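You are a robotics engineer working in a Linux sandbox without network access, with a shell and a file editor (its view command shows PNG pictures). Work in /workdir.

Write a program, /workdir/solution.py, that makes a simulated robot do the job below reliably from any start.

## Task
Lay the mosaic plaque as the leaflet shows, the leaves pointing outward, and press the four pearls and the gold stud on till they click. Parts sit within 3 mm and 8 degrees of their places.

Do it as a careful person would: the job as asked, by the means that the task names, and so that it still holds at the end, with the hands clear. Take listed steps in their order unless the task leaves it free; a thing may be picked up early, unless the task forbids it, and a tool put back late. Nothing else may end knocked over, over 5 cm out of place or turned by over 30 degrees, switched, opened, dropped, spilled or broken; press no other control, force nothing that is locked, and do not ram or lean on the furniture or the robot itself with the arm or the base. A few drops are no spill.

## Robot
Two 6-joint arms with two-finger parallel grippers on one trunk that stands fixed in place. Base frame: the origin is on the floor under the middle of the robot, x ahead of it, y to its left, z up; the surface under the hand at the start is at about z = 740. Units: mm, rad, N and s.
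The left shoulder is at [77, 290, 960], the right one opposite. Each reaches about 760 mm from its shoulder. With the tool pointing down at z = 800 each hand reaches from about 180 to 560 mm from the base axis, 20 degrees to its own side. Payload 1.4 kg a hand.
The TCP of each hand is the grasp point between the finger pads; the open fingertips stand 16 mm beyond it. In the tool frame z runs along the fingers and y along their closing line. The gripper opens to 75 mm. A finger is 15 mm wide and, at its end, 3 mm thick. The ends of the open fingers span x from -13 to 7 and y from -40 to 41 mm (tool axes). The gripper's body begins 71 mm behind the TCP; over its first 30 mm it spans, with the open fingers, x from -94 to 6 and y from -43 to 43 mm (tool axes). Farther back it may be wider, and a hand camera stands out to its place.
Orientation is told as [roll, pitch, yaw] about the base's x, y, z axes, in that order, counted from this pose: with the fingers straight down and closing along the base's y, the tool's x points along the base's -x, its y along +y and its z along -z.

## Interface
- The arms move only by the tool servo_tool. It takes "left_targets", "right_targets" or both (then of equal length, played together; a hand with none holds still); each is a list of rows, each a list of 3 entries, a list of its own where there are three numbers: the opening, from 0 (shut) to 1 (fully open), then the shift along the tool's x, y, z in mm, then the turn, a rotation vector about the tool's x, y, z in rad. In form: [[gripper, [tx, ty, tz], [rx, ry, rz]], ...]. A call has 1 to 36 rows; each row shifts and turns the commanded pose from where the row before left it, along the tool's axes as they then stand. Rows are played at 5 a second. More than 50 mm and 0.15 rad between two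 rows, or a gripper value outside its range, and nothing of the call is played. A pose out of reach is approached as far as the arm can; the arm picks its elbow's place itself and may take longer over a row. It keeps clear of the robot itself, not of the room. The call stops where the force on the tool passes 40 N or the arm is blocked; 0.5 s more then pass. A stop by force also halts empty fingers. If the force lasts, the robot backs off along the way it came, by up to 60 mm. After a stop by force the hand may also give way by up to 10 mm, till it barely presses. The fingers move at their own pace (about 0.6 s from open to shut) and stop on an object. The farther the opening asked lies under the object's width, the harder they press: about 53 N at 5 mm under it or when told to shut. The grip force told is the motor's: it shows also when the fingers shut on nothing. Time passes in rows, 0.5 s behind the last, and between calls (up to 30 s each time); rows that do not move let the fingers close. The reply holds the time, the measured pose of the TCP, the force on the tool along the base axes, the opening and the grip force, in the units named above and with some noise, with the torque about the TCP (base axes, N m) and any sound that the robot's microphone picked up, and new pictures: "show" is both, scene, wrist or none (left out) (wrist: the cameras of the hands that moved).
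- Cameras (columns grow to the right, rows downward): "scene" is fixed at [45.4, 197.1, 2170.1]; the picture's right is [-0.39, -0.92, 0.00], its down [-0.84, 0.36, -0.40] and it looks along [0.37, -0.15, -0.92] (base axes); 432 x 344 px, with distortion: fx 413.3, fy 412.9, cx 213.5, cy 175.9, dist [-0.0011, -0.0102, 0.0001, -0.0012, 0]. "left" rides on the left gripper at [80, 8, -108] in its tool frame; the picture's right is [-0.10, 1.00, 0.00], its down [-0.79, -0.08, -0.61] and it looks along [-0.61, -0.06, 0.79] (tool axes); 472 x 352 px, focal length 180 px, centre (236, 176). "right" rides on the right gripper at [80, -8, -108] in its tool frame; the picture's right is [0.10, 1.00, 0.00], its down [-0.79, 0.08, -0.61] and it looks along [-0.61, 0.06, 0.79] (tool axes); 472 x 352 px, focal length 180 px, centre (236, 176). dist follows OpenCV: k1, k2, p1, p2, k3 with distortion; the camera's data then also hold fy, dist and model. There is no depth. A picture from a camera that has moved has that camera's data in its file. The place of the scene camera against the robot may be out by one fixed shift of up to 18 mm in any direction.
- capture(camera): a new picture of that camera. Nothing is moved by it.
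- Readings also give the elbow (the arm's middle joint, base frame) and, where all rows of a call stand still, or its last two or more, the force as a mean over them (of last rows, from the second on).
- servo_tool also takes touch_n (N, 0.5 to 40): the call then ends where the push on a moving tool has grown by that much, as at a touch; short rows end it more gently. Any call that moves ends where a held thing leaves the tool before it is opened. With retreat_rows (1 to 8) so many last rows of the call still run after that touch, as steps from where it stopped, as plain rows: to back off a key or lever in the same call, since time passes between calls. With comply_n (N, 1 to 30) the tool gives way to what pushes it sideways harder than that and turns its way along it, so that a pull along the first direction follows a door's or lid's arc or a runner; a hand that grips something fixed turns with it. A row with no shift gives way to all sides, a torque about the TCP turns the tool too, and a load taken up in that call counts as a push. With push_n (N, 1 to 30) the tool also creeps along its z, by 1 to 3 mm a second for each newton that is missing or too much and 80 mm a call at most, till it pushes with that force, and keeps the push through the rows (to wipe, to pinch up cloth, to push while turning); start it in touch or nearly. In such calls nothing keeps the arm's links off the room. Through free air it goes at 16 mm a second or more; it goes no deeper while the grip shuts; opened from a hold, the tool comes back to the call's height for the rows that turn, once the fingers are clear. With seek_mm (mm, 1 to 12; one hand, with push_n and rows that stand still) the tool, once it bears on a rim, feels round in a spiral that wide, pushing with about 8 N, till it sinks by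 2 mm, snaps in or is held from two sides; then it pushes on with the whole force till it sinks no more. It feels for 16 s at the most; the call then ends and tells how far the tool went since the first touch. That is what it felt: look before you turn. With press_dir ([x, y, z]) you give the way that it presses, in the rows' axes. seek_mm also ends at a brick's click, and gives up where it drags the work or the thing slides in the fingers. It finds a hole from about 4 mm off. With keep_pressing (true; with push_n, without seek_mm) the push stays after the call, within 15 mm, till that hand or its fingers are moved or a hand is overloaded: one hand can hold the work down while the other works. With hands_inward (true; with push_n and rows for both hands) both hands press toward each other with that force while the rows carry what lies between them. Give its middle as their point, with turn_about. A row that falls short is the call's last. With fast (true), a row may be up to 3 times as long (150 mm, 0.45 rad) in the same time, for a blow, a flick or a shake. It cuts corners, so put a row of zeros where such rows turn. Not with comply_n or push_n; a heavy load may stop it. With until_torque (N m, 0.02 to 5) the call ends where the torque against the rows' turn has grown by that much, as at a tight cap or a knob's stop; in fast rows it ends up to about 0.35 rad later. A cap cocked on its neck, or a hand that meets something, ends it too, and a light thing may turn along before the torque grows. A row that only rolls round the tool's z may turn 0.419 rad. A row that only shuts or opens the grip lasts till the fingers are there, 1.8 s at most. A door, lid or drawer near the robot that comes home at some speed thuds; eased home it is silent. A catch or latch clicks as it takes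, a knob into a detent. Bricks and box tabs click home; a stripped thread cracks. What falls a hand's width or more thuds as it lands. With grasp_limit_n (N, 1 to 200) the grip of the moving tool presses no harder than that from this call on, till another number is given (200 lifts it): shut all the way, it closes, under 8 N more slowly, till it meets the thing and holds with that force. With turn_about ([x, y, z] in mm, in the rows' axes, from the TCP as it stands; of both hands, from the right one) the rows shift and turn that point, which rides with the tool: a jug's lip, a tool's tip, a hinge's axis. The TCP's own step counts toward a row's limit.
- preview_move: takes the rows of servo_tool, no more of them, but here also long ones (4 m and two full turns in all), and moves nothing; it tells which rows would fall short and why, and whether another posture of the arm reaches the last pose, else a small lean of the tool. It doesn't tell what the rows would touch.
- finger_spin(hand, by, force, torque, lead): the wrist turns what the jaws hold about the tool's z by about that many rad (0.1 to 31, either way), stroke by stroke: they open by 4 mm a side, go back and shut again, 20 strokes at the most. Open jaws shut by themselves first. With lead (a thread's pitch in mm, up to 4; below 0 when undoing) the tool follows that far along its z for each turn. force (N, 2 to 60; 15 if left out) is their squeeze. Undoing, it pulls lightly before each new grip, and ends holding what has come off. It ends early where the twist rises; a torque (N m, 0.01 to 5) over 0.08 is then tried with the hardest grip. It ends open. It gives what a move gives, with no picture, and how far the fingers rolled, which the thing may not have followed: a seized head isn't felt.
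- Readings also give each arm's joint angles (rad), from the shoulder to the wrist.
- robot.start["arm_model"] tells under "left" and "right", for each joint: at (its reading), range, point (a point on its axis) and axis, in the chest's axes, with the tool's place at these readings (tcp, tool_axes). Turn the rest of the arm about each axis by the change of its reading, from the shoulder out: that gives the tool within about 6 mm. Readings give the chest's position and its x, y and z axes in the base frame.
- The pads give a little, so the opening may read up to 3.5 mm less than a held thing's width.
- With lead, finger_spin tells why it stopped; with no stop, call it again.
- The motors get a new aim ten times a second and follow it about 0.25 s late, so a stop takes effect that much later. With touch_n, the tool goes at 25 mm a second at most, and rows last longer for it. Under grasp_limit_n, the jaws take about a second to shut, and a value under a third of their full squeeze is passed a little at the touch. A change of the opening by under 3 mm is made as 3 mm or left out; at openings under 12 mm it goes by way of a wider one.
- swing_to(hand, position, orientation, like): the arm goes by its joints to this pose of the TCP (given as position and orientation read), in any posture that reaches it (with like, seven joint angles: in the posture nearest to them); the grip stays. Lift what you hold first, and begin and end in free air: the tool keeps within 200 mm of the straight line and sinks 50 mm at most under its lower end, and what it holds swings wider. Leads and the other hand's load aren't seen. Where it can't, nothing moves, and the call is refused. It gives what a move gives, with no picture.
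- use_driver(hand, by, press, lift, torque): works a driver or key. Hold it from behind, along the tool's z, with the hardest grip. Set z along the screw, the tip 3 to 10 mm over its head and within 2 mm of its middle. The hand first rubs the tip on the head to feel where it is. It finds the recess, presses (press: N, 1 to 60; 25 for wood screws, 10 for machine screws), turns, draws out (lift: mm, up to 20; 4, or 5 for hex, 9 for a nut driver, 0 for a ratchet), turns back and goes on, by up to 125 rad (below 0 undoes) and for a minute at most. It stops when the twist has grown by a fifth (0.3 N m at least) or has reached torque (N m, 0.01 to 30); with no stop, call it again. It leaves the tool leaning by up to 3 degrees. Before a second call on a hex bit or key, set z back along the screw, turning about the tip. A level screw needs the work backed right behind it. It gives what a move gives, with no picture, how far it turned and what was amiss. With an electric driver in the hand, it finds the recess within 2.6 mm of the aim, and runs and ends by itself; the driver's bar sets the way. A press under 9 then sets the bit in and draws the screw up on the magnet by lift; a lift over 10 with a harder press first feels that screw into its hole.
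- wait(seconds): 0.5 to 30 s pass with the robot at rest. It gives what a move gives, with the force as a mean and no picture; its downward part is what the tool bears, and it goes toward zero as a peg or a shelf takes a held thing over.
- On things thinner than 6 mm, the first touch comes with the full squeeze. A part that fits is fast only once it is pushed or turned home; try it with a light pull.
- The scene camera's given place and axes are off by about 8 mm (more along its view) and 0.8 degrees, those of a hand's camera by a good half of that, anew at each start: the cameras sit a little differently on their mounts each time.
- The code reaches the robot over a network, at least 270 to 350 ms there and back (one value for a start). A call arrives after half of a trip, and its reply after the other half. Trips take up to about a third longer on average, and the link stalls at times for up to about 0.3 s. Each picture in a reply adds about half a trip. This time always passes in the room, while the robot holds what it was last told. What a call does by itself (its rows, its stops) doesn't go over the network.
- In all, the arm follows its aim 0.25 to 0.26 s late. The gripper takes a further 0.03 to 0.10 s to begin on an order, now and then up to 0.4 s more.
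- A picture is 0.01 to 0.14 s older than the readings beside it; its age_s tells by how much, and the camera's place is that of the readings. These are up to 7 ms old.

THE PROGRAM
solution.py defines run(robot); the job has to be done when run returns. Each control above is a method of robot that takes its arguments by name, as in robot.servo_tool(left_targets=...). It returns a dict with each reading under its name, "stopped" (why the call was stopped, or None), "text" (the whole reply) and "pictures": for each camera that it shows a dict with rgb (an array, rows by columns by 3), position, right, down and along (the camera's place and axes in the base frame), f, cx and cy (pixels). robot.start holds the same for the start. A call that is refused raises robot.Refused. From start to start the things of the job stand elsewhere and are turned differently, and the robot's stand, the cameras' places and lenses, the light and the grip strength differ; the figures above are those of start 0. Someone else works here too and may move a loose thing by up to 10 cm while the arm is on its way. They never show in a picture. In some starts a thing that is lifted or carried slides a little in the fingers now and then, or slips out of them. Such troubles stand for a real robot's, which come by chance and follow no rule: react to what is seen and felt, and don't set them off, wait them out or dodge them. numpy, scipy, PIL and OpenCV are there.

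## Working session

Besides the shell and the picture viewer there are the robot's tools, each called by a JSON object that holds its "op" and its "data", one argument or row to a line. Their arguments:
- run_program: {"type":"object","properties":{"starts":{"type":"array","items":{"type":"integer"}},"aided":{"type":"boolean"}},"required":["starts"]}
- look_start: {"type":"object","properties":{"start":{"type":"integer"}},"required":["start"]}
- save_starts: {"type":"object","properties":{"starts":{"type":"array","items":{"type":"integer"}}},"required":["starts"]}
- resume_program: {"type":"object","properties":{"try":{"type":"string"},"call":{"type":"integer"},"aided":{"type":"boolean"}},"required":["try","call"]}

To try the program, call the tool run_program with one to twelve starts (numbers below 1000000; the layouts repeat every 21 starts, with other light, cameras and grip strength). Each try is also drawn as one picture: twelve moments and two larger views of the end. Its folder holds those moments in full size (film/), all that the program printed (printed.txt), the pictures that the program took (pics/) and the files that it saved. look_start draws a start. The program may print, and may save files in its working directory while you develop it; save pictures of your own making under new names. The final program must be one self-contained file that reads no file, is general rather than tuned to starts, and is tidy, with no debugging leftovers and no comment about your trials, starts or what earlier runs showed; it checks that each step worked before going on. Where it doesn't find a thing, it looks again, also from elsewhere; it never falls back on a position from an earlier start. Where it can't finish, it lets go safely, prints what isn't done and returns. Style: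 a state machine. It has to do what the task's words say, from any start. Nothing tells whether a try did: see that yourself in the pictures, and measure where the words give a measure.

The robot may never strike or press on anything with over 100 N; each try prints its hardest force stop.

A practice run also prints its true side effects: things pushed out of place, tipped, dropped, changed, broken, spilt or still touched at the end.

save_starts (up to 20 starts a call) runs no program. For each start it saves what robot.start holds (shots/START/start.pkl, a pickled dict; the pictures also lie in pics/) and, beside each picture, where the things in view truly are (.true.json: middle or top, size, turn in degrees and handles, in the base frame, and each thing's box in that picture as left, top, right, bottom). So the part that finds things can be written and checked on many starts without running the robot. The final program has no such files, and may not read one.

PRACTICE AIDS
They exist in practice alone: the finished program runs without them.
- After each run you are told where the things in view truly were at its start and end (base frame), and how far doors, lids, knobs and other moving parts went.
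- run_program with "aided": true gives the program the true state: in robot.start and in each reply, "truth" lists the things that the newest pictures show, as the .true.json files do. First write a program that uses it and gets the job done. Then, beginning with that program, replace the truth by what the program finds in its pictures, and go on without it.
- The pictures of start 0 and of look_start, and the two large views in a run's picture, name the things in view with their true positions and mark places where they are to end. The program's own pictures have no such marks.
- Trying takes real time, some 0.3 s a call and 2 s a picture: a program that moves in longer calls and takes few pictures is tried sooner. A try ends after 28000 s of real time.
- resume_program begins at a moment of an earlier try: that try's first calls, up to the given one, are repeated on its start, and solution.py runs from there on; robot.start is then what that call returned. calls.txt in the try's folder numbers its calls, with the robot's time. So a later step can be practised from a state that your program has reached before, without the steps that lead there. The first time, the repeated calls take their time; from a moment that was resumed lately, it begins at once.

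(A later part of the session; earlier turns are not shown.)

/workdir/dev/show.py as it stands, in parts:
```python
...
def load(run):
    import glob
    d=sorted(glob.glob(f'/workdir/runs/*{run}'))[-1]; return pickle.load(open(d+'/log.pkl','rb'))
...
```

```bash
cd /workdir; cat src/j_job.py
```

```text
# ---------------------------------------------------------------------------
# The job
# ---------------------------------------------------------------------------

ORDER = ("lattice", "pearl", "pegged", "daisy", "leaf", "clover", "stud")
PARKING = {"left": pose((300, 430, 930), leaning(0, 0)), "right": pose((300, -430, 930), leaning(0, 0))}
SURVEY = {"left": ((560, 340), (440, 460), (400, 300), (290, 130)),
          "right": ((280, -20), (290, -200), (330, -370), (470, -350), (470, -120), (610, -60), (630, -210), (620, -370))}
# Finger gap, distance, swing and lean of the looks at the base that calibrate an arm.
CALIBRATION = ((75, 330, 0, 0.1), (30, 270, 0.7, 0.1), (60, 260, -0.7, 0.35), (20, 230, 0, 0.55), (45, 260, 0, -0.1))
SEARCH_POINTS = np.array([(x, y) for y in (-400, -240, -80, 90, 260, 430, 560) for x in (290, 460, 630)], float)
SEARCH_LOOKS = 70
# How far above its seat a part stops if it misses the hole or the pegs.
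RIMS = {"lattice": PEG_HEIGHT, **dict.fromkeys(TILE_COLOURS, LATTICE_HEIGHT), **dict.fromkeys(CAP_COLOURS, 7.0)}
INSERT_TRIES = 5
MOST_FAILURES = 12
PRESS_FORCES = (12, 16, 20, 23)


class Seat:
    """A place of the plaque, given on the part that carries it."""

    def __init__(self, world, kind, carrier, position, turns):
        self.world, self.kind, self.carrier = world, kind, carrier
        self.offset, self.turns = pose(position), np.array(turns)
        self.done = False
        self.delay = 0.0

    @property
    def pose(self):
        return self.world.find(self.carrier).pose @ self.offset


def all_seats(world):
    quarters = HEADINGS[::8]
    seats = [Seat(world, "lattice", "base", (0, 0, 0), quarters)]
    seats += [Seat(world, "pearl", "base", (*peg, LATTICE_HEIGHT), HEADINGS) for peg in PEGS]
    seats += [Seat(world, kind, "lattice", (x, y, 0), [np.arctan2(y, x)] if kind == "leaf" else quarters)
              for kind, cells in CELLS.items() for x, y in cells]
    return seats + [Seat(world, "stud", "lattice", (0, 0, KNOB_HEIGHT), HEADINGS)]


class Load(Thing):
    """A part in the fingers; grip is its pose in the hand's axes."""

    def __init__(self, kind, grip, width):
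        super().__init__(kind, grip)
        self.grip = self.taken = grip
        self.width = width
        self.skew = 0.0
        self.failures = 0


def raised(place, height):
    return pose(UP * height) @ place


def viewpoint(arm, point, distance, swing, lean, stretched=False):
    """The reachable hand pose that comes nearest to the wished view of a point."""
    bearing = np.arctan2(*(point - SHOULDERS[arm.side])[1::-1])
    options = np.array(np.meshgrid(distance * np.array([1, 1.15, 1.35, 1.6]), swing + np.array([0, -0.3, 0.3, -0.6, 0.6, -1, 1]),
                                   np.radians(np.arange(-30, 46, 5)), (-0.33, -0.5, -0.65))).reshape(4, -1).T
    hands = np.array([pose(point, leaning(tilt, bearing + off)) @ pose(-apply(arm.mount, far * unit(np.array([0, slope, 1]))))
                      for far, off, tilt, slope in options])
    costs = np.abs(options - (distance, swing, lean, -0.33)) @ (0.008, 1, 1, 2)
    if stretched:
        costs += 8 * (arm.world.rough_joints(arm.side, hands @ arm.mount)[:, 2] + 1)
    costs[(arm.room(hands) < (0.03 if stretched else 0.1)) | (hands[:, 2, 3] < point[2] + 42)] = np.inf
    if np.isinf(costs.min()):
        raise Trouble(f"the {arm.side} arm has no view of {point.round()}")
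    return hands[np.argmin(costs)]


class Job:
    """The state machine: each state is a method that returns the next one."""

    def __init__(self, robot):
        self.world = World()
        self.scout = Scout(self.world)
        self.arms = {side: Arm(robot, side, self.world) for side in SHOULDERS}
        self.seats = all_seats(self.world)
        self.arm = self.arms["right"]
        self.kind = self.thing = self.seat = None
        self.searches = self.sweeps = self.failures = self.inspections = 0

    def run(self, state=None):
        state = state or self.calibrate
        while state:
            try:
                state = state()
            except Trouble as trouble:
                print(trouble)
                state = self.recover

    # Moving and looking

    def use(self, arm):
        if arm is not self.arm:
            self.travel(PARKING[self.arm.side], picture=False, settle=False)
            self.arm = arm

    def lowest(self, hand):
        low = hand_points(self.arm, hand, self.arm.gap)[:, 2].min()
        load = self.arm.load
        return min(low, apply(hand @ load.grip, load.shape.vertices)[:, 2].min()) if load else low

    def travel(self, goal, picture=True, settle=True):
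        """Go to a hand pose by way of a height that clears what stands in between."""
        arm, start = self.arm, self.arm.hand
        ends = arm.polar(start), arm.polar(goal)
        way = np.array([arm.from_polar(values) for values in np.linspace(*ends, 30)])
        width = 45 + (arm.load.shape.radius if arm.load else 0)
        swept = np.zeros(GROUND.shape[:2], np.uint8)
        for points in (way[:, :3, 3], (way @ arm.mount)[:, :3, 3]):
            cv2.polylines(swept, [np.int32(ground_cells(points)).T[:, ::-1]], False, 1, int(2 * width / GROUND_STEP))
        ceiling = self.scout.heights()[swept > 0].max() + (14 if arm.calibrated else 60)
        above = [raised(hand, ceiling - self.lowest(hand)) for hand in (start, goal) if self.lowest(hand) < ceiling - 3]
        return arm.move(*above, goal, picture=picture, settle=settle)

    def study(self, view, focus=None):
        if self.arm.load:
            self.check_load(view)
        self.scout.study(view, focus)
        return view

    def look(self, point, distance=230, swing=0.0, lean=0.1, focus=None):
        return self.study(self.travel(viewpoint(self.arm, point, distance, swing, lean)), focus)

    def check_load(self, view):
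        """Measure how the part sits in the fingers."""
        arm, load = self.arm, self.arm.load
        hand = view.camera @ inverse(arm.mount)
        load.pose = hand @ load.grip
        to_part = np.kron(np.eye(2), load.taken[:3, :3].T)
        turn = 0.02 if load.kind == "lattice" else 0.05
        doubt = to_part @ np.diag(np.square([1.0, 0.6, 0.8, turn / 2, turn, turn])) @ to_part.T
        others = [(shape, place, 1) for shape, place, _ in self.scout.surroundings(view, load)]
        fit = fit_pose([(view, load.shape)], load.pose, 4 * doubt, COARSE, others, 2, hand @ load.taken)
        load.fit = fit
        if fit.score < LEAST_SCORE[load.kind] - 0.1:
            return False
        soften = np.linalg.inv(np.eye(6) + fit.information @ fit_bias(view, load))
        away = pose_step(inverse(hand @ load.taken) @ fit.pose)
        load.grip = load.taken @ step_pose(np.linalg.solve(soften @ fit.information + np.linalg.inv(doubt),
                                                           soften @ (fit.information @ away + fit.pull)))
        return True

    def servo(self, goal, tolerance, tries, focus):
        """Move and look till the hand stands at the pose that goal() gives; tells by how many mm it is within the tolerance."""
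        for _ in range(tries):
            self.study(self.arm.move(goal(), picture=True), focus)
            error = pose_step(inverse(goal()) @ self.arm.hand)
            lever = self.arm.load.shape.radius if self.arm.load else 20
            spare = tolerance - max(np.linalg.norm(error[:3]), lever * np.linalg.norm(error[3:]) / 1.5)
            if spare > 0:
                break
        return spare

    def seated(self, height=0.0, shift=(0, 0), tip=(0, 0)):
        """The hand's pose at which its load is this far above the seat, shifted and tipped in the seat's axes."""
        place = pose((*shift, height), rotation((*tip, 0)) @ rotation(UP * self.turn))
        return self.seat.pose @ place @ inverse(self.arm.load.grip)

    def load_offset(self):
        return pose_step(inverse(self.seat.pose @ flat_pose(0, 0, 0, self.turn)) @ self.arm.hand @ self.arm.load.grip)

    def loose(self):
        return [thing for thing in self.world.things if thing.kind == self.kind and not thing.placed]

    def stack(self):
        return [thing for thing in self.world.things if thing.placed or thing.kind == "base"]

    def nearest_arm(self, point):
        return min(self.arms.values(), key=lambda arm: np.linalg.norm(point - SHOULDERS[arm.side]) - 80 * (arm is self.arm))

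    def open_seats(self):
        kind = next((kind for kind in ORDER for seat in self.seats if seat.kind == kind and not seat.done), None)
        return [seat for seat in self.seats if seat.kind == kind and not seat.done]

    def planner(self, kind):
        seats = [seat for seat in self.seats if seat.kind == kind and not seat.done]
        for seat in seats:
            seat.delay = (700 - seat.pose[0, 3]) / 200
        return Planner(self.arms.values(), self.scout, kind, seats)

    # States

    def calibrate(self):
        """Each arm learns its errors from a few looks at the base, and then looks over its side of the table."""
        for arm in self.arms.values():
            self.use(arm)
            for gap, distance, swing, lean in CALIBRATION:
                base = self.world.find("base")
                point = base.position if base else np.array([450, 100, TABLE + BASE_HEIGHT])
                arm.opening = gap
                view = self.travel(viewpoint(arm, point, distance, swing, lean))
                arm.find_fingers(view)
                if len(arm.finger_views) == 1:
                    self.world.observe_mount(arm.side, arm.mount, (1, 1, 1.5, 0.01, 0.01, 0.01))
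                    view.camera = self.world.camera(arm.side, view.joints)
                self.study(view)
            arm.opening = FULL_GAP
            self.study(self.travel(viewpoint(arm, point, 260, 0, 0.1, stretched=True)))
            arm.calibrated = True
            for point in SURVEY[arm.side]:
                self.look(np.r_[point, TABLE + BOARD])
        return self.choose

    def choose(self):
        """Pick the part for the next step, and the hand and the grasp for it."""
        seats = self.open_seats()
        if not seats:
            return self.inspect
        self.kind = seats[0].kind
        loose = self.loose()
        if not loose:
            return self.search
        planner = self.planner(self.kind)
        plans = [planner.pick(thing, 5 * self.failures) for thing in loose]
        best = int(np.argmin([plan[0] - thing.trust for plan, thing in zip(plans, loose)]))
        cost, arm, self.grasp_pose, self.width = plans[best]
        self.thing = loose[best]
        if np.isinf(cost):
            self.scout.forget(self.thing)
            raise Trouble(f"no grasp for the {self.kind}")
        self.use(arm)
        return self.approach

    def search(self):
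        """Look closer at what might have been the missing part, then all over the table from new angles."""
        leads = np.array([point for kind, point in self.scout.leads if kind == self.kind]).reshape(-1, 3)
        self.searches += 1
        if self.searches > SEARCH_LOOKS:
            return self.finish
        if len(leads) and self.searches % 3:
            near = np.linalg.norm(leads[:, None] - leads, axis=2) < 30
            point, distance = leads[near[np.argmax(near.sum(1))]].mean(0), 185
        else:
            self.sweeps += 1
            points = SEARCH_POINTS[np.argsort(SEARCH_POINTS[:, 1] * (-1 if self.kind in ("lattice", "pearl") else 1))]
            point, distance = np.r_[points[self.sweeps % len(points)], TABLE + BOARD], 300 if self.kind == "lattice" else 225
        self.use(self.nearest_arm(point))
        self.arm.opening = FULL_GAP
        self.look(point, distance, (0, 0.5, -0.5)[self.searches % 3])
        self.scout.leads = [lead for lead in self.scout.leads if np.linalg.norm(lead[1] - point) > 30]
        return self.choose

    def approach(self):
        """Look at the part from just above its grasp."""
        arm, thing, planned = self.arm, self.thing, self.thing.pose
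        arm.opening = min(self.width + GRASP_ROOM, FULL_GAP)
        view = self.study(self.travel(raised(thing.pose @ self.grasp_pose, 40)), thing)
        if thing.last_view is not view:
            self.scout.forget(thing)
            return self.choose
        change = pose_step(inverse(planned) @ thing.pose)
        return self.choose if np.linalg.norm(change[:3]) > 8 or np.linalg.norm(change[3:]) > 0.2 else self.grasp

    def grasp(self):
        arm, thing = self.arm, self.thing
        if not self.servo(lambda: thing.pose @ self.grasp_pose, 1.6, 3, thing) > -4:
            raise Trouble(f"the hand does not get to the {self.kind}")
        grip = inverse(arm.hand) @ thing.pose
        self.scout.forget(thing)
        arm.grip(0)
        if arm.gap < self.width - 8:
            raise Trouble(f"the grasp missed the {self.kind}")
        pinched = apply(grip @ self.grasp_pose, PINCH)
        arm.load = Load(thing.kind, pose((0, -pinched[1], 0)) @ grip, arm.gap)
        self.scout.leads = self.scout.leads[:-1]
        self.study(arm.move(raised(arm.hand, 20), picture=True))
        return self.carry

    def carry(self):
        """Take the part over its seat, or to a free spot if it needs another grasp first."""
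        arm = self.arm
        cost, self.seat, goal = self.planner(self.kind).put(arm, arm.load.failures > 1)
        if np.isinf(cost):
            raise Trouble(f"no place for the {self.kind}")
        if self.seat is None:
            self.station = goal
            return self.set_down
        self.turn, carrier = goal, self.world.find(self.seat.carrier)
        view = self.study(self.travel(self.seated(RIMS[self.kind] + 16)))
        return self.insert if carrier.last_view is view else self.find_plaque

    def find_plaque(self):
        carrier = self.world.find(self.seat.carrier)
        for swing in (0, 0.6, -0.6):
            view = self.look(carrier.position, 300, swing)
            if carrier.last_view is view or self.scout.relocate(view, carrier):
                return self.carry
        raise Trouble("the plaque is not to be seen")

    def insert(self):
        """Lower the part with a light, trembling hand, again and again till it sinks below the rim that could stop it."""
        arm, rim, carrier = self.arm, RIMS[self.kind], self.world.find(self.seat.carrier)
        floor = 3.0 if self.kind == "lattice" else 1.0
        for attempt in range(INSERT_TRIES):
            self.servo(lambda: self.seated(rim + 5), 1.6, 2, carrier)
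            self.lower(attempt, rim, floor)
            for plate in self.stack():
                self.world.loosen(plate, (0.7, 0.7, 0, 0, 0, 0.005))
            if self.load_offset()[2] < (rim + floor) / 2:
                return self.press if self.kind in CAP_COLOURS else self.release
        raise Trouble(f"the {self.kind} does not go in")

    def lower(self, attempt, rim, floor):
        arm = self.arm
        arm.glide((arm.joints_for(self.seated(rim + 1)), 3), (arm.bearing(self.seated(floor), -UP), 12))

    def press(self):
        """Push the cap straight down, harder and harder, till it is heard to snap."""
        arm = self.arm
        arm.heard = ""
        for force in PRESS_FORCES:
            arm.glide((arm.bearing(self.seated(), -force * UP), 4), tremble=0.3)
            if "snap" in arm.heard:
                break
        arm.glide((arm.bearing(self.seated(), -3 * UP), 5), tremble=0)
        if "snap" not in arm.heard or "pop" in arm.heard:
            raise Trouble(f"the {self.kind} did not click on")
        return self.release

    def release(self):
        """Let go, and look whether the part sits in its place."""
        arm, seat, carrier = self.arm, self.seat, self.world.find(self.seat.carrier)
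        offset = seat.offset @ flat_pose(0, 0, 0, self.turn)
        self.let_go()
        if self.kind == "lattice":
            carrier.shape = COVERED_BASE
            lattice = self.world.add("lattice", carrier.pose @ offset, (1.5, 1.5, 3, 0.03, 0.03, 0.02))
        else:
            self.scout.laid[seat] = offset
        view = self.study(arm.move(raised(arm.hand, 45), picture=True))
        if self.kind == "lattice":
            error = pose_step(inverse(carrier.pose @ offset) @ lattice.pose)
            seat.done = lattice.placed = lattice.last_view is view and np.abs(error * (1, 1, 1, 80, 80, 80)).max() < 2.5
        else:
            seat.done = True
            if self.kind in TILE_COLOURS and self.scout.sits(view, seat) is False:
                self.reopen(seat)
        self.searches = 0
        self.failures = 0 if seat.done else self.failures + 1
        return self.choose if self.failures < MOST_FAILURES else self.finish

    def reopen(self, seat):
        seat.done = False
        del self.scout.laid[seat]
        self.scout.add_lead(seat.kind, seat.pose[:3, 3] + 8 * UP)

    def let_go(self):
        self.arm.grip(self.arm.gap + GRASP_ROOM)
        self.arm.load = None

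    def set_down(self):
        """Put the part on the table, to grasp it anew."""
        arm = self.arm
        hand = self.station @ inverse(arm.load.grip)
        self.study(self.travel(raised(hand, 12)))
        hand = self.station @ inverse(arm.load.grip)
        arm.glide((arm.bearing(hand, -2 * UP), 8))
        place = arm.hand @ arm.load.grip
        self.let_go()
        self.scout.add_lead(self.kind, place[:3, 3] + 6 * UP)
        self.study(arm.move(raised(arm.hand, 45), picture=True))
        return self.choose

    def recover(self):
        """Rise from whatever went wrong, and go on with the part if it is still in the fingers."""
        arm = self.arm
        self.failures += 1
        if self.failures >= MOST_FAILURES:
            return self.finish
        if arm.load and abs(arm.gap - arm.load.width) > 6 + 8 * (arm.load.skew > 0):
            self.scout.add_lead(self.kind, apply(arm.hand, PINCH) * (1, 1, 0) + (TABLE + BOARD) * UP)
            arm.load = None
        if not arm.load:
            arm.grip(max(arm.gap + GRASP_ROOM, 30))
        if arm.hand[2, 3] < TABLE + 90:
            self.study(arm.move(self.above(30), picture=True))
        if not arm.load:
            return self.choose
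        arm.load.failures += 1
        return self.carry

    def above(self, height):
        """A hand pose over the present one, drawn back if the arm is near the end of its reach."""
        arm = self.arm
        hands = np.array([arm.from_polar(arm.polar(arm.hand) + (0, shift, height, 0, 0, 0)) for shift in (0, -8, 8, -16, 16, -30)])
        return hands[np.argmax(arm.room(hands) > 0.02)]

    def inspect(self):
        """Look the finished plaque over, and do again what has come undone."""
        self.inspections += 1
        lattice, verdicts = self.world.find("lattice"), {seat: [] for seat in self.seats if seat.kind in TILE_COLOURS}
        self.arm.opening = FULL_GAP
        for swing in (-0.4, 0.4):
            view = self.look(lattice.position, 200, swing)
            for seat, found in verdicts.items():
                found.append(self.scout.sits(view, seat))
        undone = [seat for seat, found in verdicts.items() if False in found and True not in found and seat.kind != "pegged"]
        if not undone or self.inspections > 3:
            return self.finish
        for seat in undone:
            self.reopen(seat)
        return self.choose

    def finish(self):
        """Let go of what is still held, take the hand away, and tell what is not done."""
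        arm = self.arm
        try:
            if arm.load:
                arm.play(arm.course(raised(arm.hand, TABLE - self.lowest(arm.hand)), pace=5), touch_n=8)
        except Trouble:
            pass
        try:
            if arm.load:
                self.let_go()
            self.travel(PARKING[arm.side], picture=False, settle=False)
        except Trouble as trouble:
            print(trouble)
        missing = [seat.kind for seat in self.seats if not seat.done]
        print("Not laid: " + ", ".join(missing) if missing else "The plaque is laid.")


def run(robot):
    Job(robot).run()
```

```bash
cd /workdir; cat dev/hooks.py exp/e10.py dev/n.sh dev/res.py dev/show.py dev/ed.py
```

```text
# ---- development hooks ----
import pickle, time, traceback, base64, zlib, io
np.set_printoptions(precision=2, suppress=True, linewidth=200)
LOG = dict(calls=[], notes=[], views=[], states=[])
class Spy:
    def __init__(s, robot): s.robot, s.start, s.Refused = robot, robot.start, robot.Refused; LOG['start'] = robot.start
    def __getattr__(s, name):
        def call(**kw):
            try: r = getattr(s.robot, name)(**kw)
            except s.Refused as e: LOG['calls'].append((name, kw, str(e))); raise
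            LOG['calls'].append((name, kw, r))
            extra = [l for l in r['text'].split('\n') if not l.startswith(('left_', 'right_', 'chest', 't:', 'left joints', 'right joints', 'picture')) and l.strip()]
            if extra: note('!', *extra)
            return r
        return call
def note(*a):
    LOG['notes'].append('%d ' % len(LOG['calls']) + ' '.join('%.2f' % x if isinstance(x, float) else str(x) for x in a))
def dump_job(job):
    class P(pickle.Pickler):
        def persistent_id(s, o):
            if isinstance(o, Spy): return 'robot'
            if isinstance(o, View): return 'none'
            if isinstance(o, Shape): return next((k for k in SHAPES if SHAPES[k] is o), 'covered' if o is COVERED_BASE else 'none')
            if isinstance(o, type) and o.__name__ in globals() and globals()[o.__name__] is o and o.__module__ == __name__: return 'class ' + o.__name__
            if isinstance(o, dict) and 'text' in o: return 'reply'
    b = io.BytesIO(); P(b).dump(job); return zlib.compress(b.getvalue())
def load_job(data, robot):
    class U(pickle.Unpickler):
        def persistent_load(s, k):
            return globals()[k[6:]] if k.startswith('class ') else {'robot': robot, 'none': None, 'covered': COVERED_BASE, 'reply': robot.start, **SHAPES}[k]
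    return U(io.BytesIO(zlib.decompress(data))).load()
_study = Job.study
def study(self, view, *a, **k):
    r = _study(self, view, *a, **k); arm = view.arm; load = arm.load
    LOG['views'].append(dict(call=len(LOG['calls']), side=arm.side, state=LOG['states'][-1][1], camera=view.camera, mount=arm.mount, gap=view.gap, tint=np.median(arm.tints[:12], 0),
        parts=[(t.kind, t.pose, t.last_view is view) for t in self.scout.parts()], load=load and (load.kind, load.grip, load.taken)))
    if load and hasattr(load, 'fit'): note('  load %.2f/%d' % (load.fit.score, load.fit.count), pose_step(inverse(load.taken) @ load.grip) * [1, 1, 1, 57, 57, 57])
    return r
Job.study = study
_move = Arm.move
def move(self, *hands, **k):
    self.wanted = hands[-1]; return _move(self, *hands, **k)
Arm.move = move
def off(self): return (self.load_offset() * [1, 1, 1, 57, 57, 57]).round(1)
_lower = Job.lower
def lower(self, attempt, *a):
    h = off(self); _lower(self, attempt, *a); note('lower', attempt, h, off(self), self.arm.force)
Job.lower = lower
_sits = Scout.sits
def sits(self, view, seat):
    r = _sits(self, view, seat)
    if r is not None:
        f = LAST[0]; note('sits', seat.kind[:2], r, '%.2f' % f.score, (pose_step(inverse(self.laid_poses()[seat]) @ f.pose) * [1, 1, 1, 57, 57, 57]).round(1))
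    return r
Scout.sits = sits
LAST = [None]; _fit_pose = fit_pose
def fit_pose(*a, **k):
    LAST[0] = _fit_pose(*a, **k); return LAST[0]
STOP_AT = None
def drive(self, state=None):
    state = state or self.calibrate
    while state:
        LOG['states'].append((len(LOG['calls']), state.__name__, dump_job(self) if state.__name__ in ('choose', 'insert', 'press') else None))
        note('>', state.__name__, self.arm.side[0], getattr(self, 'kind', None), 't=%.0f' % self.arm.reply['t'])
        if STOP_AT and STOP_AT(self, state.__name__): break
        state = self.step(state)
def step(self, state):
    try: return state()
    except Trouble as trouble: note('TROUBLE', trouble); return self.recover
if not hasattr(Job, 'step'): Job.step = step
RESUME = None
def FIX(job): pass
def run(robot):
    t0 = time.process_time(); spy = Spy(robot)
    try:
        job = load_job(base64.b64decode(RESUME[1]), spy) if RESUME else Job(spy)
        FIX(job)
        drive(job, getattr(job, RESUME[0]) if RESUME else None)
    except Exception: note(traceback.format_exc()); print(traceback.format_exc()[-600:])
    print('calls %d views %d cpu %.0f' % (len(LOG['calls']), len(LOG['views']), time.process_time() - t0))
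    pickle.dump(LOG, open('log.pkl', 'wb')); open('notes.txt', 'w').write('\n'.join(LOG['notes']) + '\n')

ORDER=("lattice","pegged","leaf","daisy","clover")
SURVEY={'left':((560,340),),'right':((330,-200),(470,-120),(520,-280))}
RNG=np.random.default_rng()
_insert=Job.insert
def insert(self):
    if self.kind=='lattice': return _insert(self)
    arm=self.arm; carrier=self.world.find('lattice'); rim=5; J=arm.joints_for; B=arm.bearing; S=self.seated
    out=(SHOULDERS[arm.side]-self.seat.pose[:3,3])@self.seat.pose[:3,:2]; c=min(circle(1,4),key=lambda c:c@out); tip=.12*np.array([-c[1],c[0]])
    note('posture',arm.joints[1:5],'lean %.0f'%np.degrees(np.arccos(-arm.hand[2,2])))
    for k,how in enumerate('ABCABCABC'):
        self.study(arm.move(S(rim+6),picture=True),carrier); h=off(self); g=pose_step(inverse(arm.load.taken)@arm.load.grip)*[1,1,1,57,57,57]
        a=RNG.uniform(0,7); b=np.array([np.cos(a),np.sin(a)])*(0,.7,1.2)[k//3]
        if how=='A': arm.glide((J(S(rim+1.5,b)),3),(B(S(rim-.5,b),-1.5*UP),8),(B(S(-1,b),-1.5*UP),4))
        if how=='B': arm.glide((J(S(rim+1.5,b)),3),(B(S(rim-.5,b),-1.5*UP),4),*[(B(S(rim-.5,b+2.6*i/14*np.array([np.cos(i),np.sin(i)])),-1.5*UP),1) for i in range(1,15)],(B(S(-1,b),-1.5*UP),4),tremble=.7)
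        if how=='C': arm.glide((J(S(rim+4.5,b-2.5*c,tip)),3),(B(S(rim,b-2.5*c,tip),-1*UP),4),(B(S(rim-1,b+3*c,tip),-1.5*UP),7),(B(S(-1,b+c),-1.5*UP),4),tremble=.7)
        note('TRY',how,k//3,'OK' if self.load_offset()[2]<1.5 else '--',h[:3],off(self)[:3],'grip %.2f'%arm.load.fit.score,g.round(1))
        for plate in self.stack(): self.world.loosen(plate,(.7,.7,0,0,0,.005))
    for s in self.seats:
        if s.kind==self.kind and s is not self.seat: s.done=True
    return self.release
Job.insert=insert
def inspect(self):
    arm=self.arms['right']; self.use(arm); self.travel(PARKING['right'],False,False); LOG['pre']=[]
    for i in range(110):
        v=np.array([RNG.uniform(.2,1.35),RNG.uniform(270,650),RNG.uniform(760,830)-960,0,0,0]); H=arm.from_polar(v); H[:3,:3]=leaning(RNG.uniform(-.42,.72),v[0]+RNG.normal()*.5)
        if joint_room(joints_for('right',H))<.1: continue
        s=pose_step(inverse(tool_at('right',arm.aim))@H)
        try: r=arm.robot.preview_move(right_targets=[[1,s[:3].tolist(),s[3:].tolist()]]); LOG['pre'].append((H,r['text']))
        except Exception as e: LOG['pre'].append((H,str(e)))
Job.inspect=inspect
STOP_AT=None
_choose=Job.choose
def choose(self):
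    if len(LOG['calls'])>112: return self.inspect
    return _choose(self)
Job.choose=choose
#!/bin/sh
# compact notes of a run: n.sh RUN [from] [to]
f=$(ls -d /workdir/runs/*$1 | tail -1)/notes.txt
grep -v "  load" $f | awk -v a=${2:-0} -v b=${3:-99999} '($1+0>=a && $1+0<=b) || $1 !~ /^[0-9]+$/' | sed -E 's/ +/ /g; s/\[ /[/g; s/ t=[0-9]+//' | awk '$2==">"{ if ($3=="choose") printf "\n%s %s:", $1, $5; else printf " %s%s%s", substr($3,1,6), $4=="l"?"<":">", $1; next} {printf " {%s}", $0}' | cut -c1-${W:-700}; echo
# usage: res.py RUN call state expfile...  -> builds solution.py that resumes there
import sys,pickle,glob,base64,subprocess
run,call,state=sys.argv[1],int(sys.argv[2]),sys.argv[3]
d=sorted(glob.glob(f'/workdir/runs/*{run}'))[-1]; L=pickle.load(open(d+'/log.pkl','rb'))
c,n,data=[s for s in L['states'] if s[0]==call and s[1]==state][0]
open('/workdir/exp/_r.py','w').write('\nRESUME=(%r,%r)\n'%(state,base64.b64encode(data).decode()))
subprocess.run(['./build.sh','dev/hooks.py',*sys.argv[4:],'exp/_r.py'],cwd='/workdir'); print(d,len(data))
# usage: show.py run [first last step] [zoom] [crop]   -> v/a.png overlays of logged views
from c2 import *
def load(run):
    import glob
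    d=sorted(glob.glob(f'/workdir/runs/*{run}'))[-1]; return pickle.load(open(d+'/log.pkl','rb'))
class FakeArm(Arm):
    def __init__(s,side,mount): s.side,s.mount=side,mount
def view_of(L,e):
    r=L['calls'][e['call']-1][2]; v=View(r['pictures'][e['side']],e['camera'],e['tint']); v.gap=e['gap']; v.arm=FakeArm(e['side'],e['mount']); v.arm.mask_hand(v); v.reply=r; v.hand=e['camera']@inverse(e['mount']); return v
def bodies_of(v,e):
    B=[(SHAPES[k],P,1) for k,P,_ in e['parts']]
    if e['load']: B.append((SHAPES[e['load'][0]],v.hand@e['load'][1],2))
    return B
def sheet(L,calls,z=1.5,crop=0,cols=None,draw=True,out='v/a.png'):
    ims=[];lab=[]
    for e in L['views']:
        if e['call'] in calls:
            v=view_of(L,e); B=bodies_of(v,e) if draw else []
            im=overlay(v,B,z,crop=crop,at=apply(v.hand,[8,0,18])) if crop else overlay(v,B,z)[int(112*z):]
            ims.append(im); lab.append('%d %s %s'%(e['call'],e['side'][0],e['state']))
    mont(ims,cols or max(1,1600//ims[0].shape[1]),out,1,lab)
if __name__=='__main__':
    a=sys.argv; calls=eval('np.r_['+a[2]+']')
    sheet(load(a[1]),calls,float(a[3]) if len(a)>3 else 1.1,int(a[4]) if len(a)>4 else 0,draw=len(a)<6)
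def sub(f,a,b,n=1):
    f=f if '/' in f else '/workdir/src/'+f
    s=open(f).read(); assert a in s,(f,a[:80]); open(f,'w').write(s.replace(a,b,n))
def between(f,a,b,new):
    f=f if '/' in f else '/workdir/src/'+f
    s=open(f).read(); i=s.index(a); j=s.index(b,i+1) if b else len(s); open(f,'w').write(s[:i]+new+s[j:])
```

```bash
cd /workdir; for s in 0 2 3 5; do echo "== $s"; grep -E "TRY|posture|TROUBLE|!|sits|Error" runs/019_start$s/notes.txt | sed -E 's/ +/ /g; s/\[ /[/g' | cut -c1-170; done; ls runs/019_start2
```

```text
== 0
35 posture [1.1 -0.73 0.82 -0.12] lean 23
37 TRY A 0 -- [0.5 -0.5 11.5] [-0.1 -0.5 3.7] grip 0.49 [0. 0. 0. 0. 0. 0.]
39 TRY B 0 -- [0.5 1.8 12.3] [-0.2 -2.2 3.4] grip 0.38 [0. 0. 0. 0. 0. 0.]
 raise LinAlgError("SVD did not converge")
numpy.linalg.LinAlgError: SVD did not converge
== 2
37 ! heard: crack
39 posture [1.12 -0.78 0.88 -0.31] lean 23
41 TRY A 0 -- [-1.6 -0.7 6.8] [-1.3 -0.4 3. ] grip 0.27 [0. 0. 0. 0. 0. 0.]
43 TRY B 0 -- [1.2 0.1 11.7] [-1. -0.8 3.7] grip 0.22 [0. 0. 0. 0. 0. 0.]
 raise LinAlgError("SVD did not converge")
numpy.linalg.LinAlgError: SVD did not converge
== 3
35 posture [0.41 0.65 -0.07 -0.21] lean 38
37 TRY A 0 -- [1.3 -0.2 11.6] [-0.1 0.1 4.7] grip 0.56 [-0.5 0.1 -0.1 2. 2.6 0.4]
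39 TRY B 0 OK [1.1 0.2 10.5] [0.6 0. -0.1] grip 0.51 [-0.5 0.1 -0.1 2. 2.6 0.4]
41 TRY C 0 -- [0.5 -0.4 11.3] [-0.5 -1.1 4.9] grip 0.55 [-0.5 0.1 -0.1 2. 2.6 0.4]
43 TRY A 1 -- [-1. 0.4 10.3] [0.3 0.2 4.5] grip 0.52 [-0.5 0.1 -0.1 2. 2.6 0.4]
45 TRY B 1 -- [0.4 -0.2 10.6] [-0.7 -0.4 4. ] grip 0.49 [-0.5 0.1 -0.1 2. 2.6 0.4]
47 TRY C 1 OK [0. -0.1 11.9] [2. -0.6 -0.9] grip 0.47 [-0.5 0.1 -0.1 2. 2.6 0.4]
49 TRY A 2 -- [1.9 -0.9 12.5] [-0.8 0.4 4.3] grip 0.40 [-0.5 0.1 -0.1 2. 2.6 0.4]
51 TRY B 2 -- [-1.2 0.8 10.1] [1.2 1. 4.2] grip 0.42 [-0.5 0.1 -0.1 2. 2.6 0.4]
53 TRY C 2 -- [-0.9 0.8 10.4] [1.7 -0.8 3.7] grip 0.51 [-0.5 0.1 -0.1 2. 2.6 0.4]
55 sits pe True 0.67 [-0.2 0.6 -0.2 -1.4 -2.5 0.3]
63 posture [1.1 -0.69 1.18 -0.01] lean 1
65 TRY A 0 OK [-0.1 -0.2 11.2] [0.3 0.3 -1.1] grip 0.55 [-0.1 -0.1 0.1 0.5 -0.7 -0.1]
67 TRY B 0 OK [1.9 0.2 11.9] [1.6 -0.1 -1.5] grip 0.34 [-0.1 -0.1 0.1 0.5 -0.7 -0.1]
 raise LinAlgError("SVD did not converge")
numpy.linalg.LinAlgError: SVD did not converge
== 5
1 ! head pan, tilt: [-0.099, 1.08]
2 ! head pan, tilt: [-0.099, 1.08]
3 ! head pan, tilt: [-0.099, 1.08]
4 ! head pan, tilt: [-0.099, 1.08]
5 ! head pan, tilt: [-0.099, 1.08]
6 ! head pan, tilt: [-0.099, 1.08]
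7 ! head pan, tilt: [-0.099, 1.08]
8 ! head pan, tilt: [-0.099, 1.08]
9 ! head pan, tilt: [-0.099, 1.08]
10 ! head pan, tilt: [-0.099, 1.08]
11 ! head pan, tilt: [-0.099, 1.08]
12 ! head pan, tilt: [-0.099, 1.08]
13 ! head pan, tilt: [-0.099, 1.08]
14 ! head pan, tilt: [-0.099, 1.08]
15 ! head pan, tilt: [-0.099, 1.08]
16 ! head pan, tilt: [-0.099, 1.08]
17 ! head pan, tilt: [-0.099, 1.08]
18 ! head pan, tilt: [-0.099, 1.08]
19 ! head pan, tilt: [-0.099, 1.08]
20 ! head pan, tilt: [-0.099, 1.08]
21 ! head pan, tilt: [-0.099, 1.08]
22 ! head pan, tilt: [-0.099, 1.08]
23 ! head pan, tilt: [-0.099, 1.08]
24 ! head pan, tilt: [-0.099, 1.08]
25 ! head pan, tilt: [-0.099, 1.08]
26 ! head pan, tilt: [-0.099, 1.08]
27 ! head pan, tilt: [-0.099, 1.08]
28 ! head pan, tilt: [-0.099, 1.08]
29 ! head pan, tilt: [-0.099, 1.08]
30 ! head pan, tilt: [-0.099, 1.08]
31 ! head pan, tilt: [-0.099, 1.08]
32 ! head pan, tilt: [-0.099, 1.08]
33 ! head pan, tilt: [-0.099, 1.08]
34 ! head pan, tilt: [-0.099, 1.08]
35 ! head pan, tilt: [-0.099, 1.08]
36 ! head pan, tilt: [-0.099, 1.08]
37 ! head pan, tilt: [-0.099, 1.08]
38 ! head pan, tilt: [-0.099, 1.08]
39 ! head pan, tilt: [-0.099, 1.08]
40 ! head pan, tilt: [-0.099, 1.08]
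40 posture [0.99 -0.52 1.01 0.01] lean 2
41 ! head pan, tilt: [-0.099, 1.08]
42 ! head pan, tilt: [-0.099, 1.08]
42 TRY A 0 -- [-1.2 -0.9 9.5] [-1.1 0.2 3.1] grip 0.45 [-0.4 0.3 0.7 0.1 1.8 0.1]
43 ! head pan, tilt: [-0.099, 1.08]
44 ! head pan, tilt: [-0.099, 1.08]
44 TRY B 0 -- [1.1 0.4 9.5] [0.3 -0.4 1.6] grip 0.67 [0.4 -0.2 0.2 -0.2 -1.4 0.6]
45 ! head pan, tilt: [-0.099, 1.08]
46 ! head pan, tilt: [-0.099, 1.08]
46 TRY C 0 OK [-0.1 -0.1 11.4] [2.7 -1.9 -2.6] grip 0.46 [0.4 -0.2 0.2 -0.2 -1.4 0.6]
47 ! head pan, tilt: [-0.099, 1.08]
48 ! head pan, tilt: [-0.099, 1.08]
48 TRY A 1 -- [-0.3 1.3 10.2] [-0.2 0.8 2.3] grip 0.73 [-0.1 0.5 -0.4 3.6 1.7 1.5]
49 ! head pan, tilt: [-0.099, 1.08]
50 ! head pan, tilt: [-0.099, 1.08]
50 TRY B 1 -- [-1. 0.7 12. ] [-0. 1. 2.3] grip 0.46 [-0.1 0.5 -0.4 3.6 1.7 1.5]
51 ! head pan, tilt: [-0.099, 1.08]
52 ! head pan, tilt: [-0.099, 1.08]
52 TRY C 1 OK [-1.2 -1.1 12.3] [0.7 -0.9 -2. ] grip 0.76 [-0.2 0.2 0.4 0.2 1.4 0.8]
53 ! head pan, tilt: [-0.099, 1.08]
54 ! head pan, tilt: [-0.099, 1.08]
54 TRY A 2 OK [-0.5 0. 11. ] [1.1 -0.5 -2.2] grip 0.41 [-0.2 0.2 0.4 0.2 1.4 0.8]
55 ! head pan, tilt: [-0.099, 1.08]
56 ! head pan, tilt: [-0.099, 1.08]
56 TRY B 2 OK [0.2 -0.6 10.8] [1.8 -0.2 -2.3] grip 0.74 [-0.2 0.3 0.2 0.6 1.9 0.8]
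57 ! head pan, tilt: [-0.099, 1.08]
58 ! head pan, tilt: [-0.099, 1.08]
58 TRY C 2 OK [-0.3 -0.9 10. ] [0.8 -1.6 -2.6] grip 0.76 [-0.1 0.3 0.2 0.8 1. 1.2]
59 ! head pan, tilt: [-0.099, 1.08]
60 ! head pan, tilt: [-0.099, 1.08]
60 sits pe True 0.97 [1. -0.9 -2.8 -0.1 -1.2 0.2]
61 ! head pan, tilt: [-0.099, 1.08]
62 ! head pan, tilt: [-0.099, 1.08]
63 ! head pan, tilt: [-0.099, 1.08]
64 ! head pan, tilt: [-0.099, 1.08]
65 ! head pan, tilt: [-0.099, 1.08]
65 posture [1.06 -0.67 0.98 -0.07] lean 9
66 ! head pan, tilt: [-0.099, 1.08]
67 ! head pan, tilt: [-0.099, 1.08]
67 TRY A 0 -- [-0.7 -0.6 7.8] [-1.7 -0.6 3.1] grip 0.54 [-0. 0.1 0.1 -0.9 1. 0. ]
68 ! head pan, tilt: [-0.099, 1.08]
69 ! head pan, tilt: [-0.099, 1.08]
69 TRY B 0 -- [0.6 0.8 12.5] [-1.5 -0.9 3.7] grip 0.33 [-0. 0.1 0.1 -0.9 1. 0. ]
70 ! head pan, tilt: [-0.099, 1.08]
71 ! head pan, tilt: [-0.099, 1.08]
71 TRY C 0 OK [-0.5 0.6 10.9] [2.2 1.2 -1. ] grip 0.52 [-0. 0.1 0.1 -0.9 1. 0. ]
72 ! head pan, tilt: [-0.099, 1.08]
73 ! head pan, tilt: [-0.099, 1.08]
73 TRY A 1 -- [1. 0.4 12.3] [-1.3 -1.1 3.1] grip 0.34 [-0. 0.1 0.1 -0.9 1. 0. ]
74 ! head pan, tilt: [-0.099, 1.08]
75 ! head pan, tilt: [-0.099, 1.08]
75 TRY B 1 -- [-0.4 0.2 8.1] [-1.2 -1.5 3.1] grip 0.37 [-0. 0.1 0.1 -0.9 1. 0. ]
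76 ! head pan, tilt: [-0.099, 1.08]
77 ! head pan, tilt: [-0.099, 1.08]
77 TRY C 1 -- [0.2 1.4 13.6] [10.1 7.1 3.7] grip 0.72 [-0.1 0.1 0.4 -0.2 0.9 -0. ]
78 ! head pan, tilt: [-0.099, 1.08]
79 ! head pan, tilt: [-0.099, 1.08]
79 TRY A 2 -- [-1. -0.4 10.5] [-2.4 -0.8 3.3] grip 0.48 [-0.1 0.1 0.4 -0.2 0.9 -0. ]
80 ! head pan, tilt: [-0.099, 1.08]
81 ! head pan, tilt: [-0.099, 1.08]
81 TRY B 2 -- [-1.3 0.6 10.8] [-1.2 -1.2 3.3] grip 0.46 [-0.1 0.1 0.4 -0.2 0.9 -0. ]
82 ! head pan, tilt: [-0.099, 1.08]
83 ! head pan, tilt: [-0.099, 1.08]
83 TRY C 2 -- [-0.8 -0.1 9. ] [10.3 4.4 4. ] grip 0.35 [-0.1 0.1 0.4 -0.2 0.9 -0. ]
84 ! right hand out of reach, approached as far as the arm can: row 1 (row 1: the arm can't take that pose from this posture; short by 0.0 mm and 0.052 rad) head pan, til
84 TROUBLE the right arm stopped: out of reach
85 ! head pan, tilt: [-0.099, 1.08]
86 ! head pan, tilt: [-0.099, 1.08]
87 ! head pan, tilt: [-0.099, 1.08]
88 ! head pan, tilt: [-0.099, 1.08]
89 ! head pan, tilt: [-0.099, 1.08]
90 ! head pan, tilt: [-0.099, 1.08]
91 ! head pan, tilt: [-0.099, 1.08]
92 ! head pan, tilt: [-0.099, 1.08]
92 posture [0.9 -0.36 0.71 -0.16] lean 18
93 ! head pan, tilt: [-0.099, 1.08]
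94 ! head pan, tilt: [-0.099, 1.08]
94 TRY A 0 -- [-0.8 -0.8 10. ] [-1.2 -0. 3.6] grip 0.74 [-0.1 0.2 0.9 -0.2 1.7 -0.2]
95 ! head pan, tilt: [-0.099, 1.08]
96 ! head pan, tilt: [-0.099, 1.08]
96 TRY B 0 OK [-0.3 -0.4 12.1] [-0.4 -0.1 -0.1] grip 0.68 [-0.7 0.1 1.4 -0.4 2.4 -0.3]
97 ! head pan, tilt: [-0.099, 1.08]
98 ! head pan, tilt: [-0.099, 1.08]
98 TRY C 0 -- [-0.3 0.6 10.4] [-1.5 -0.9 3.8] grip 0.71 [-0.3 0.2 1.1 -0.1 1.6 0.2]
99 ! head pan, tilt: [-0.099, 1.08]
100 ! head pan, tilt: [-0.099, 1.08]
100 TRY A 1 OK [0.1 0.5 11.7] [-0.2 0.5 -0.2] grip 0.66 [-0.4 0.1 1.1 -0.4 2.1 -0.2]
101 ! head pan, tilt: [-0.099, 1.08]
102 ! head pan, tilt: [-0.099, 1.08]
102 TRY B 1 OK [0.8 0.7 11.1] [0.6 0.4 -0.7] grip 0.66 [-0.2 0.2 1.1 -0.2 1.5 0. ]
103 ! head pan, tilt: [-0.099, 1.08]
104 ! head pan, tilt: [-0.099, 1.08]
104 TRY C 1 -- [0.6 0.2 10.9] [-0. -1.1 3.7] grip 0.67 [-0.2 0.2 1.1 -0.4 1.7 -0.2]
105 ! head pan, tilt: [-0.099, 1.08]
106 ! head pan, tilt: [-0.099, 1.08]
106 TRY A 2 -- [-0.6 0.3 10.9] [-1.1 -1.8 4.4] grip 0.47 [-0.2 0.2 1.1 -0.4 1.7 -0.2]
107 ! head pan, tilt: [-0.099, 1.08]
108 ! head pan, tilt: [-0.099, 1.08]
108 TRY B 2 OK [0.2 -0.5 10.4] [0.4 0.4 -1. ] grip 0.51 [-0.2 0.2 1.1 -0.4 1.7 -0.2]
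109 ! head pan, tilt: [-0.099, 1.08]
110 ! head pan, tilt: [-0.099, 1.08]
110 TRY C 2 -- [-0.8 -1.3 10.4] [0.1 -1.4 3.6] grip 0.73 [-0.3 0.1 1. -0.3 1.9 -0.1]
111 ! head pan, tilt: [-0.099, 1.08]
112 ! head pan, tilt: [-0.099, 1.08]
112 sits le False 0.39 [-1.6 -1.5 3.8 3.1 -11.3 8.1]
113 ! head pan, tilt: [-0.099, 1.08]
114 ! head pan, tilt: [-0.099, 1.08]
115 ! head pan, tilt: [-0.099, 1.08]
116 ! head pan, tilt: [-0.099, 1.08]
117 ! head pan, tilt: [-0.099, 1.08]
117 posture [0.71 0.07 0.22 -0.4 ] lean 37
118 ! head pan, tilt: [-0.099, 1.08]
119 ! head pan, tilt: [-0.099, 1.08]
119 TRY A 0 -- [3.3 2.4 15.7] [4.3 2.6 13.8] grip 0.60 [0.4 0.4 -0.4 0.4 1.3 -0.7]
120 ! head pan, tilt: [-0.099, 1.08]
121 ! head pan, tilt: [-0.099, 1.08]
121 TRY B 0 -- [3.1 2.6 15.5] [4. 2.9 13.6] grip 0.55 [0.4 0.4 -0.4 0.4 1.3 -0.7]
122 ! head pan, tilt: [-0.099, 1.08]
123 ! head pan, tilt: [-0.099, 1.08]
123 TRY C 0 -- [4.7 2.3 15.5] [5. 1.6 13.5] grip 0.59 [0.4 0.4 -0.4 0.4 1.3 -0.7]
124 ! head pan, tilt: [-0.099, 1.08]
125 ! head pan, tilt: [-0.099, 1.08]
125 TRY A 1 -- [4.9 1.8 15.6] [5.2 2.2 13.7] grip 0.58 [0.4 0.4 -0.4 0.4 1.3 -0.7]
126 ! head pan, tilt: [-0.099, 1.08]
127 ! head pan, tilt: [-0.099, 1.08]
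127 TRY B 1 -- [4.3 2. 15.4] [6.1 3. 13.6] grip 0.57 [0.4 0.4 -0.4 0.4 1.3 -0.7]
128 ! head pan, tilt: [-0.099, 1.08]
129 ! head pan, tilt: [-0.099, 1.08]
129 TRY C 1 -- [4.8 2.3 15.4] [5.2 2.4 13.6] grip 0.59 [0.4 0.4 -0.4 0.4 1.3 -0.7]
130 ! head pan, tilt: [-0.099, 1.08]
131 ! head pan, tilt: [-0.099, 1.08]
131 TRY A 2 -- [4.1 2.1 15.3] [5. 2.9 13.3] grip 0.58 [0.4 0.4 -0.4 0.4 1.3 -0.7]
132 ! head pan, tilt: [-0.099, 1.08]
133 ! head pan, tilt: [-0.099, 1.08]
133 TRY B 2 -- [4.7 2.6 15.1] [5.2 3.7 13.9] grip 0.60 [0.6 0.5 -0.6 0. 2. -0.7]
134 ! head pan, tilt: [-0.099, 1.08]
135 ! head pan, tilt: [-0.099, 1.08]
135 TRY C 2 -- [4.7 3.1 15.2] [6. 4.4 13.5] grip 0.57 [0.6 0.5 -0.6 0. 2. -0.7]
136 ! head pan, tilt: [-0.099, 1.08]
137 ! head pan, tilt: [-0.099, 1.08]
137 sits le False 0.34 [-1. -0.2 0.7 1.2 -2.2 0.9]
138 ! head pan, tilt: [-0.099, 1.08]
139 ! every row is in reach
140 ! every row is in reach
141 ! every row is in reach
142 ! every row is in reach
143 ! every row is in reach
144 ! every row is in reach
145 ! every row is in reach
146 ! every row is in reach
147 ! every row is in reach
148 ! every row is in reach
149 ! every row is in reach
150 ! every row is in reach
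151 ! every row is in reach
152 ! every row is in reach
153 ! every row is in reach
154 ! every row is in reach
155 ! every row is in reach
156 ! every row is in reach
157 ! every row is in reach
158 ! every row is in reach
159 ! every row is in reach
160 ! every row is in reach
161 ! every row is in reach
162 ! every row is in reach
163 ! every row is in reach
164 ! every row is in reach
165 ! every row is in reach
166 ! right hand would fall short: row 1 (row 1: the arm would meet the robot's body; short by 229.0 mm and 0.663 rad; no clear posture reaches the last pose from here)
167 ! every row is in reach
168 ! every row is in reach
169 ! every row is in reach
170 ! right hand would fall short: row 1 (row 1: the arm would meet the robot's body; short by 130.0 mm and 0.192 rad; no clear posture reaches the last pose from here; i
171 ! right hand would fall short: row 1 (row 1: the arm would meet the robot's body; short by 329.0 mm and 0.559 rad; no clear posture reaches the last pose from here)
172 ! every row is in reach
173 ! every row is in reach
174 ! every row is in reach
175 ! every row is in reach
176 ! every row is in reach
177 ! every row is in reach
178 ! every row is in reach
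179 ! right hand would fall short: row 1 (row 1: the arm would meet the robot's body; short by 102.0 mm and 0.209 rad; no clear posture reaches the last pose from here; i
180 ! every row is in reach
181 ! every row is in reach
182 ! every row is in reach
183 ! right hand would fall short: row 1 (row 1: the arm would meet the robot's body; short by 48.0 mm and 0.07 rad; no clear posture reaches the last pose from here)
184 ! every row is in reach
185 ! every row is in reach
186 ! every row is in reach
187 ! every row is in reach
188 ! every row is in reach
189 ! every row is in reach
190 ! every row is in reach
191 ! every row is in reach
192 ! every row is in reach
193 ! right hand would fall short: row 1 (row 1: the arm would meet the robot's body; short by 90.0 mm and 0.367 rad; no clear posture reaches the last pose from here)
194 ! right hand would fall short: row 1 (row 1: the arm would meet the robot's body; short by 175.0 mm and 0.419 rad; no clear posture reaches the last pose from here)
195 ! every row is in reach
196 ! every row is in reach
197 ! right hand would fall short: row 1 (row 1: the arm would meet the robot's body; short by 58.0 mm and 0.122 rad; no clear posture reaches the last pose from here; it
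198 ! every row is in reach
199 ! every row is in reach
200 ! every row is in reach
201 ! every row is in reach
202 ! every row is in reach
203 ! right hand would fall short: row 1 (row 1: the arm would meet the robot's body; short by 100.0 mm and 0.14 rad; no clear posture reaches the last pose from here)
204 ! every row is in reach
205 ! right hand would fall short: row 1 (row 1: the arm would meet the robot's body; short by 122.0 mm and 0.419 rad; no clear posture reaches the last pose from here)
206 ! right hand would fall short: row 1 (row 1: the arm would meet the robot's body; short by 30.0 mm and 0.07 rad; no clear posture reaches the last pose from here; it 
calls.txt
film
film.png
log.pkl
notes.txt
pics
printed.txt
solution.py
```

```bash
cd /workdir; sed -i "s/'t:', 'left joints'/'t:', 'head pan', 'left joints'/" dev/hooks.py; grep -n "^3[0-9] " runs/019_start2/notes.txt | cut -c1-200; cd dev; python3 - <<'E'
from show import *
L=load('019_start2')
for i in range(33,39):
    n,kw,r=L['calls'][i]
    rows=kw.get('right_targets') or kw.get('left_targets')
    print(i+1,len(rows),r['t'],r['right_position'],r['right_ft_force'],r['right_finger_gap'],r['right_finger_force'],r.get('heard'))
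print(L['calls'][36][2]['text'])
E
python3 show.py 019_start2 34:41 3 130
```

```text
13:31 > choose l lattice t=152
14:31 > search l pegged t=152
15:33 > choose r pegged t=163
16:33 > approach r pegged t=163
17:34 > grasp r pegged t=169
18:37 ! heard: crack
19:38   load 0.44/120 [0. 0. 0. 0. 0. 0.]
20:38 > carry r pegged t=182
21:39   load 0.21/61 [0. 0. 0. 0. 0. 0.]
22:39 > insert r pegged t=191
23:39 posture [ 1.12 -0.78  0.88 -0.31] lean 23
34 17 168.7 [627.6, -181.9, 812.3] [4.5, 0.6, 0.2] 33.8 0.1 None
35 12 172.8 [629.8, -181.8, 777.4] [-0.1, -0.5, 0.2] 33.8 0.0 None
36 11 176.3 [628.3, -182.1, 775.1] [-9.9, -2.7, -0.3] 33.8 0.0 None
37 4 179.1 [629.4, -182.3, 777.4] [-0.2, -0.1, -0.5] 13.4 59.9 crack
38 12 182.4 [630.4, -181.0, 799.6] [9.9, 1.7, -0.4] 13.4 60.1 None
39 34 190.7 [397.9, 146.5, 809.4] [-1.1, -1.9, -0.9] 13.4 59.9 None
t: 179.1
left_position: [308.5, 427.0, 928.1]
left_orientation: [0.002, 0.0, 0.002]
left_ft_force: [1.9, 0.3, 0.0]
left_mean force: [1.2, 0.3, -0.23]
left_moment: [0.0, -0.01, 0.04]
left_finger_gap: 61.9
left_finger_force: 0.1
left_joint angles: [-0.41, 0.197, 0.0, 1.815, 1.127, 1.571, -0.408]
left_elbow: [126.1, 328.8, 1219.1]
right_position: [629.4, -182.3, 777.4]
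right_orientation: [-0.017, -0.454, 0.223]
right_ft_force: [-0.2, -0.1, -0.5]
right_mean force: [-1.08, -0.23, 0.43]
right_moment: [0.01, 0.02, -0.01]
right_finger_gap: 13.4
right_finger_force: 59.9
right_joint angles: [0.208, 1.208, 0.0, 0.766, 0.714, 1.583, -0.012]
right_elbow: [321.0, -245.0, 1054.0]
right joints allow a turn about the tool's z of: [2.094, -2.094]
chest position: [0.2, 0.3, 960.1]
chest axes: [[1.0, 0.0, 0.0], [0.0, 1.0, 0.0], [0.0, 0.0, 1.0]]
heard: crack
```

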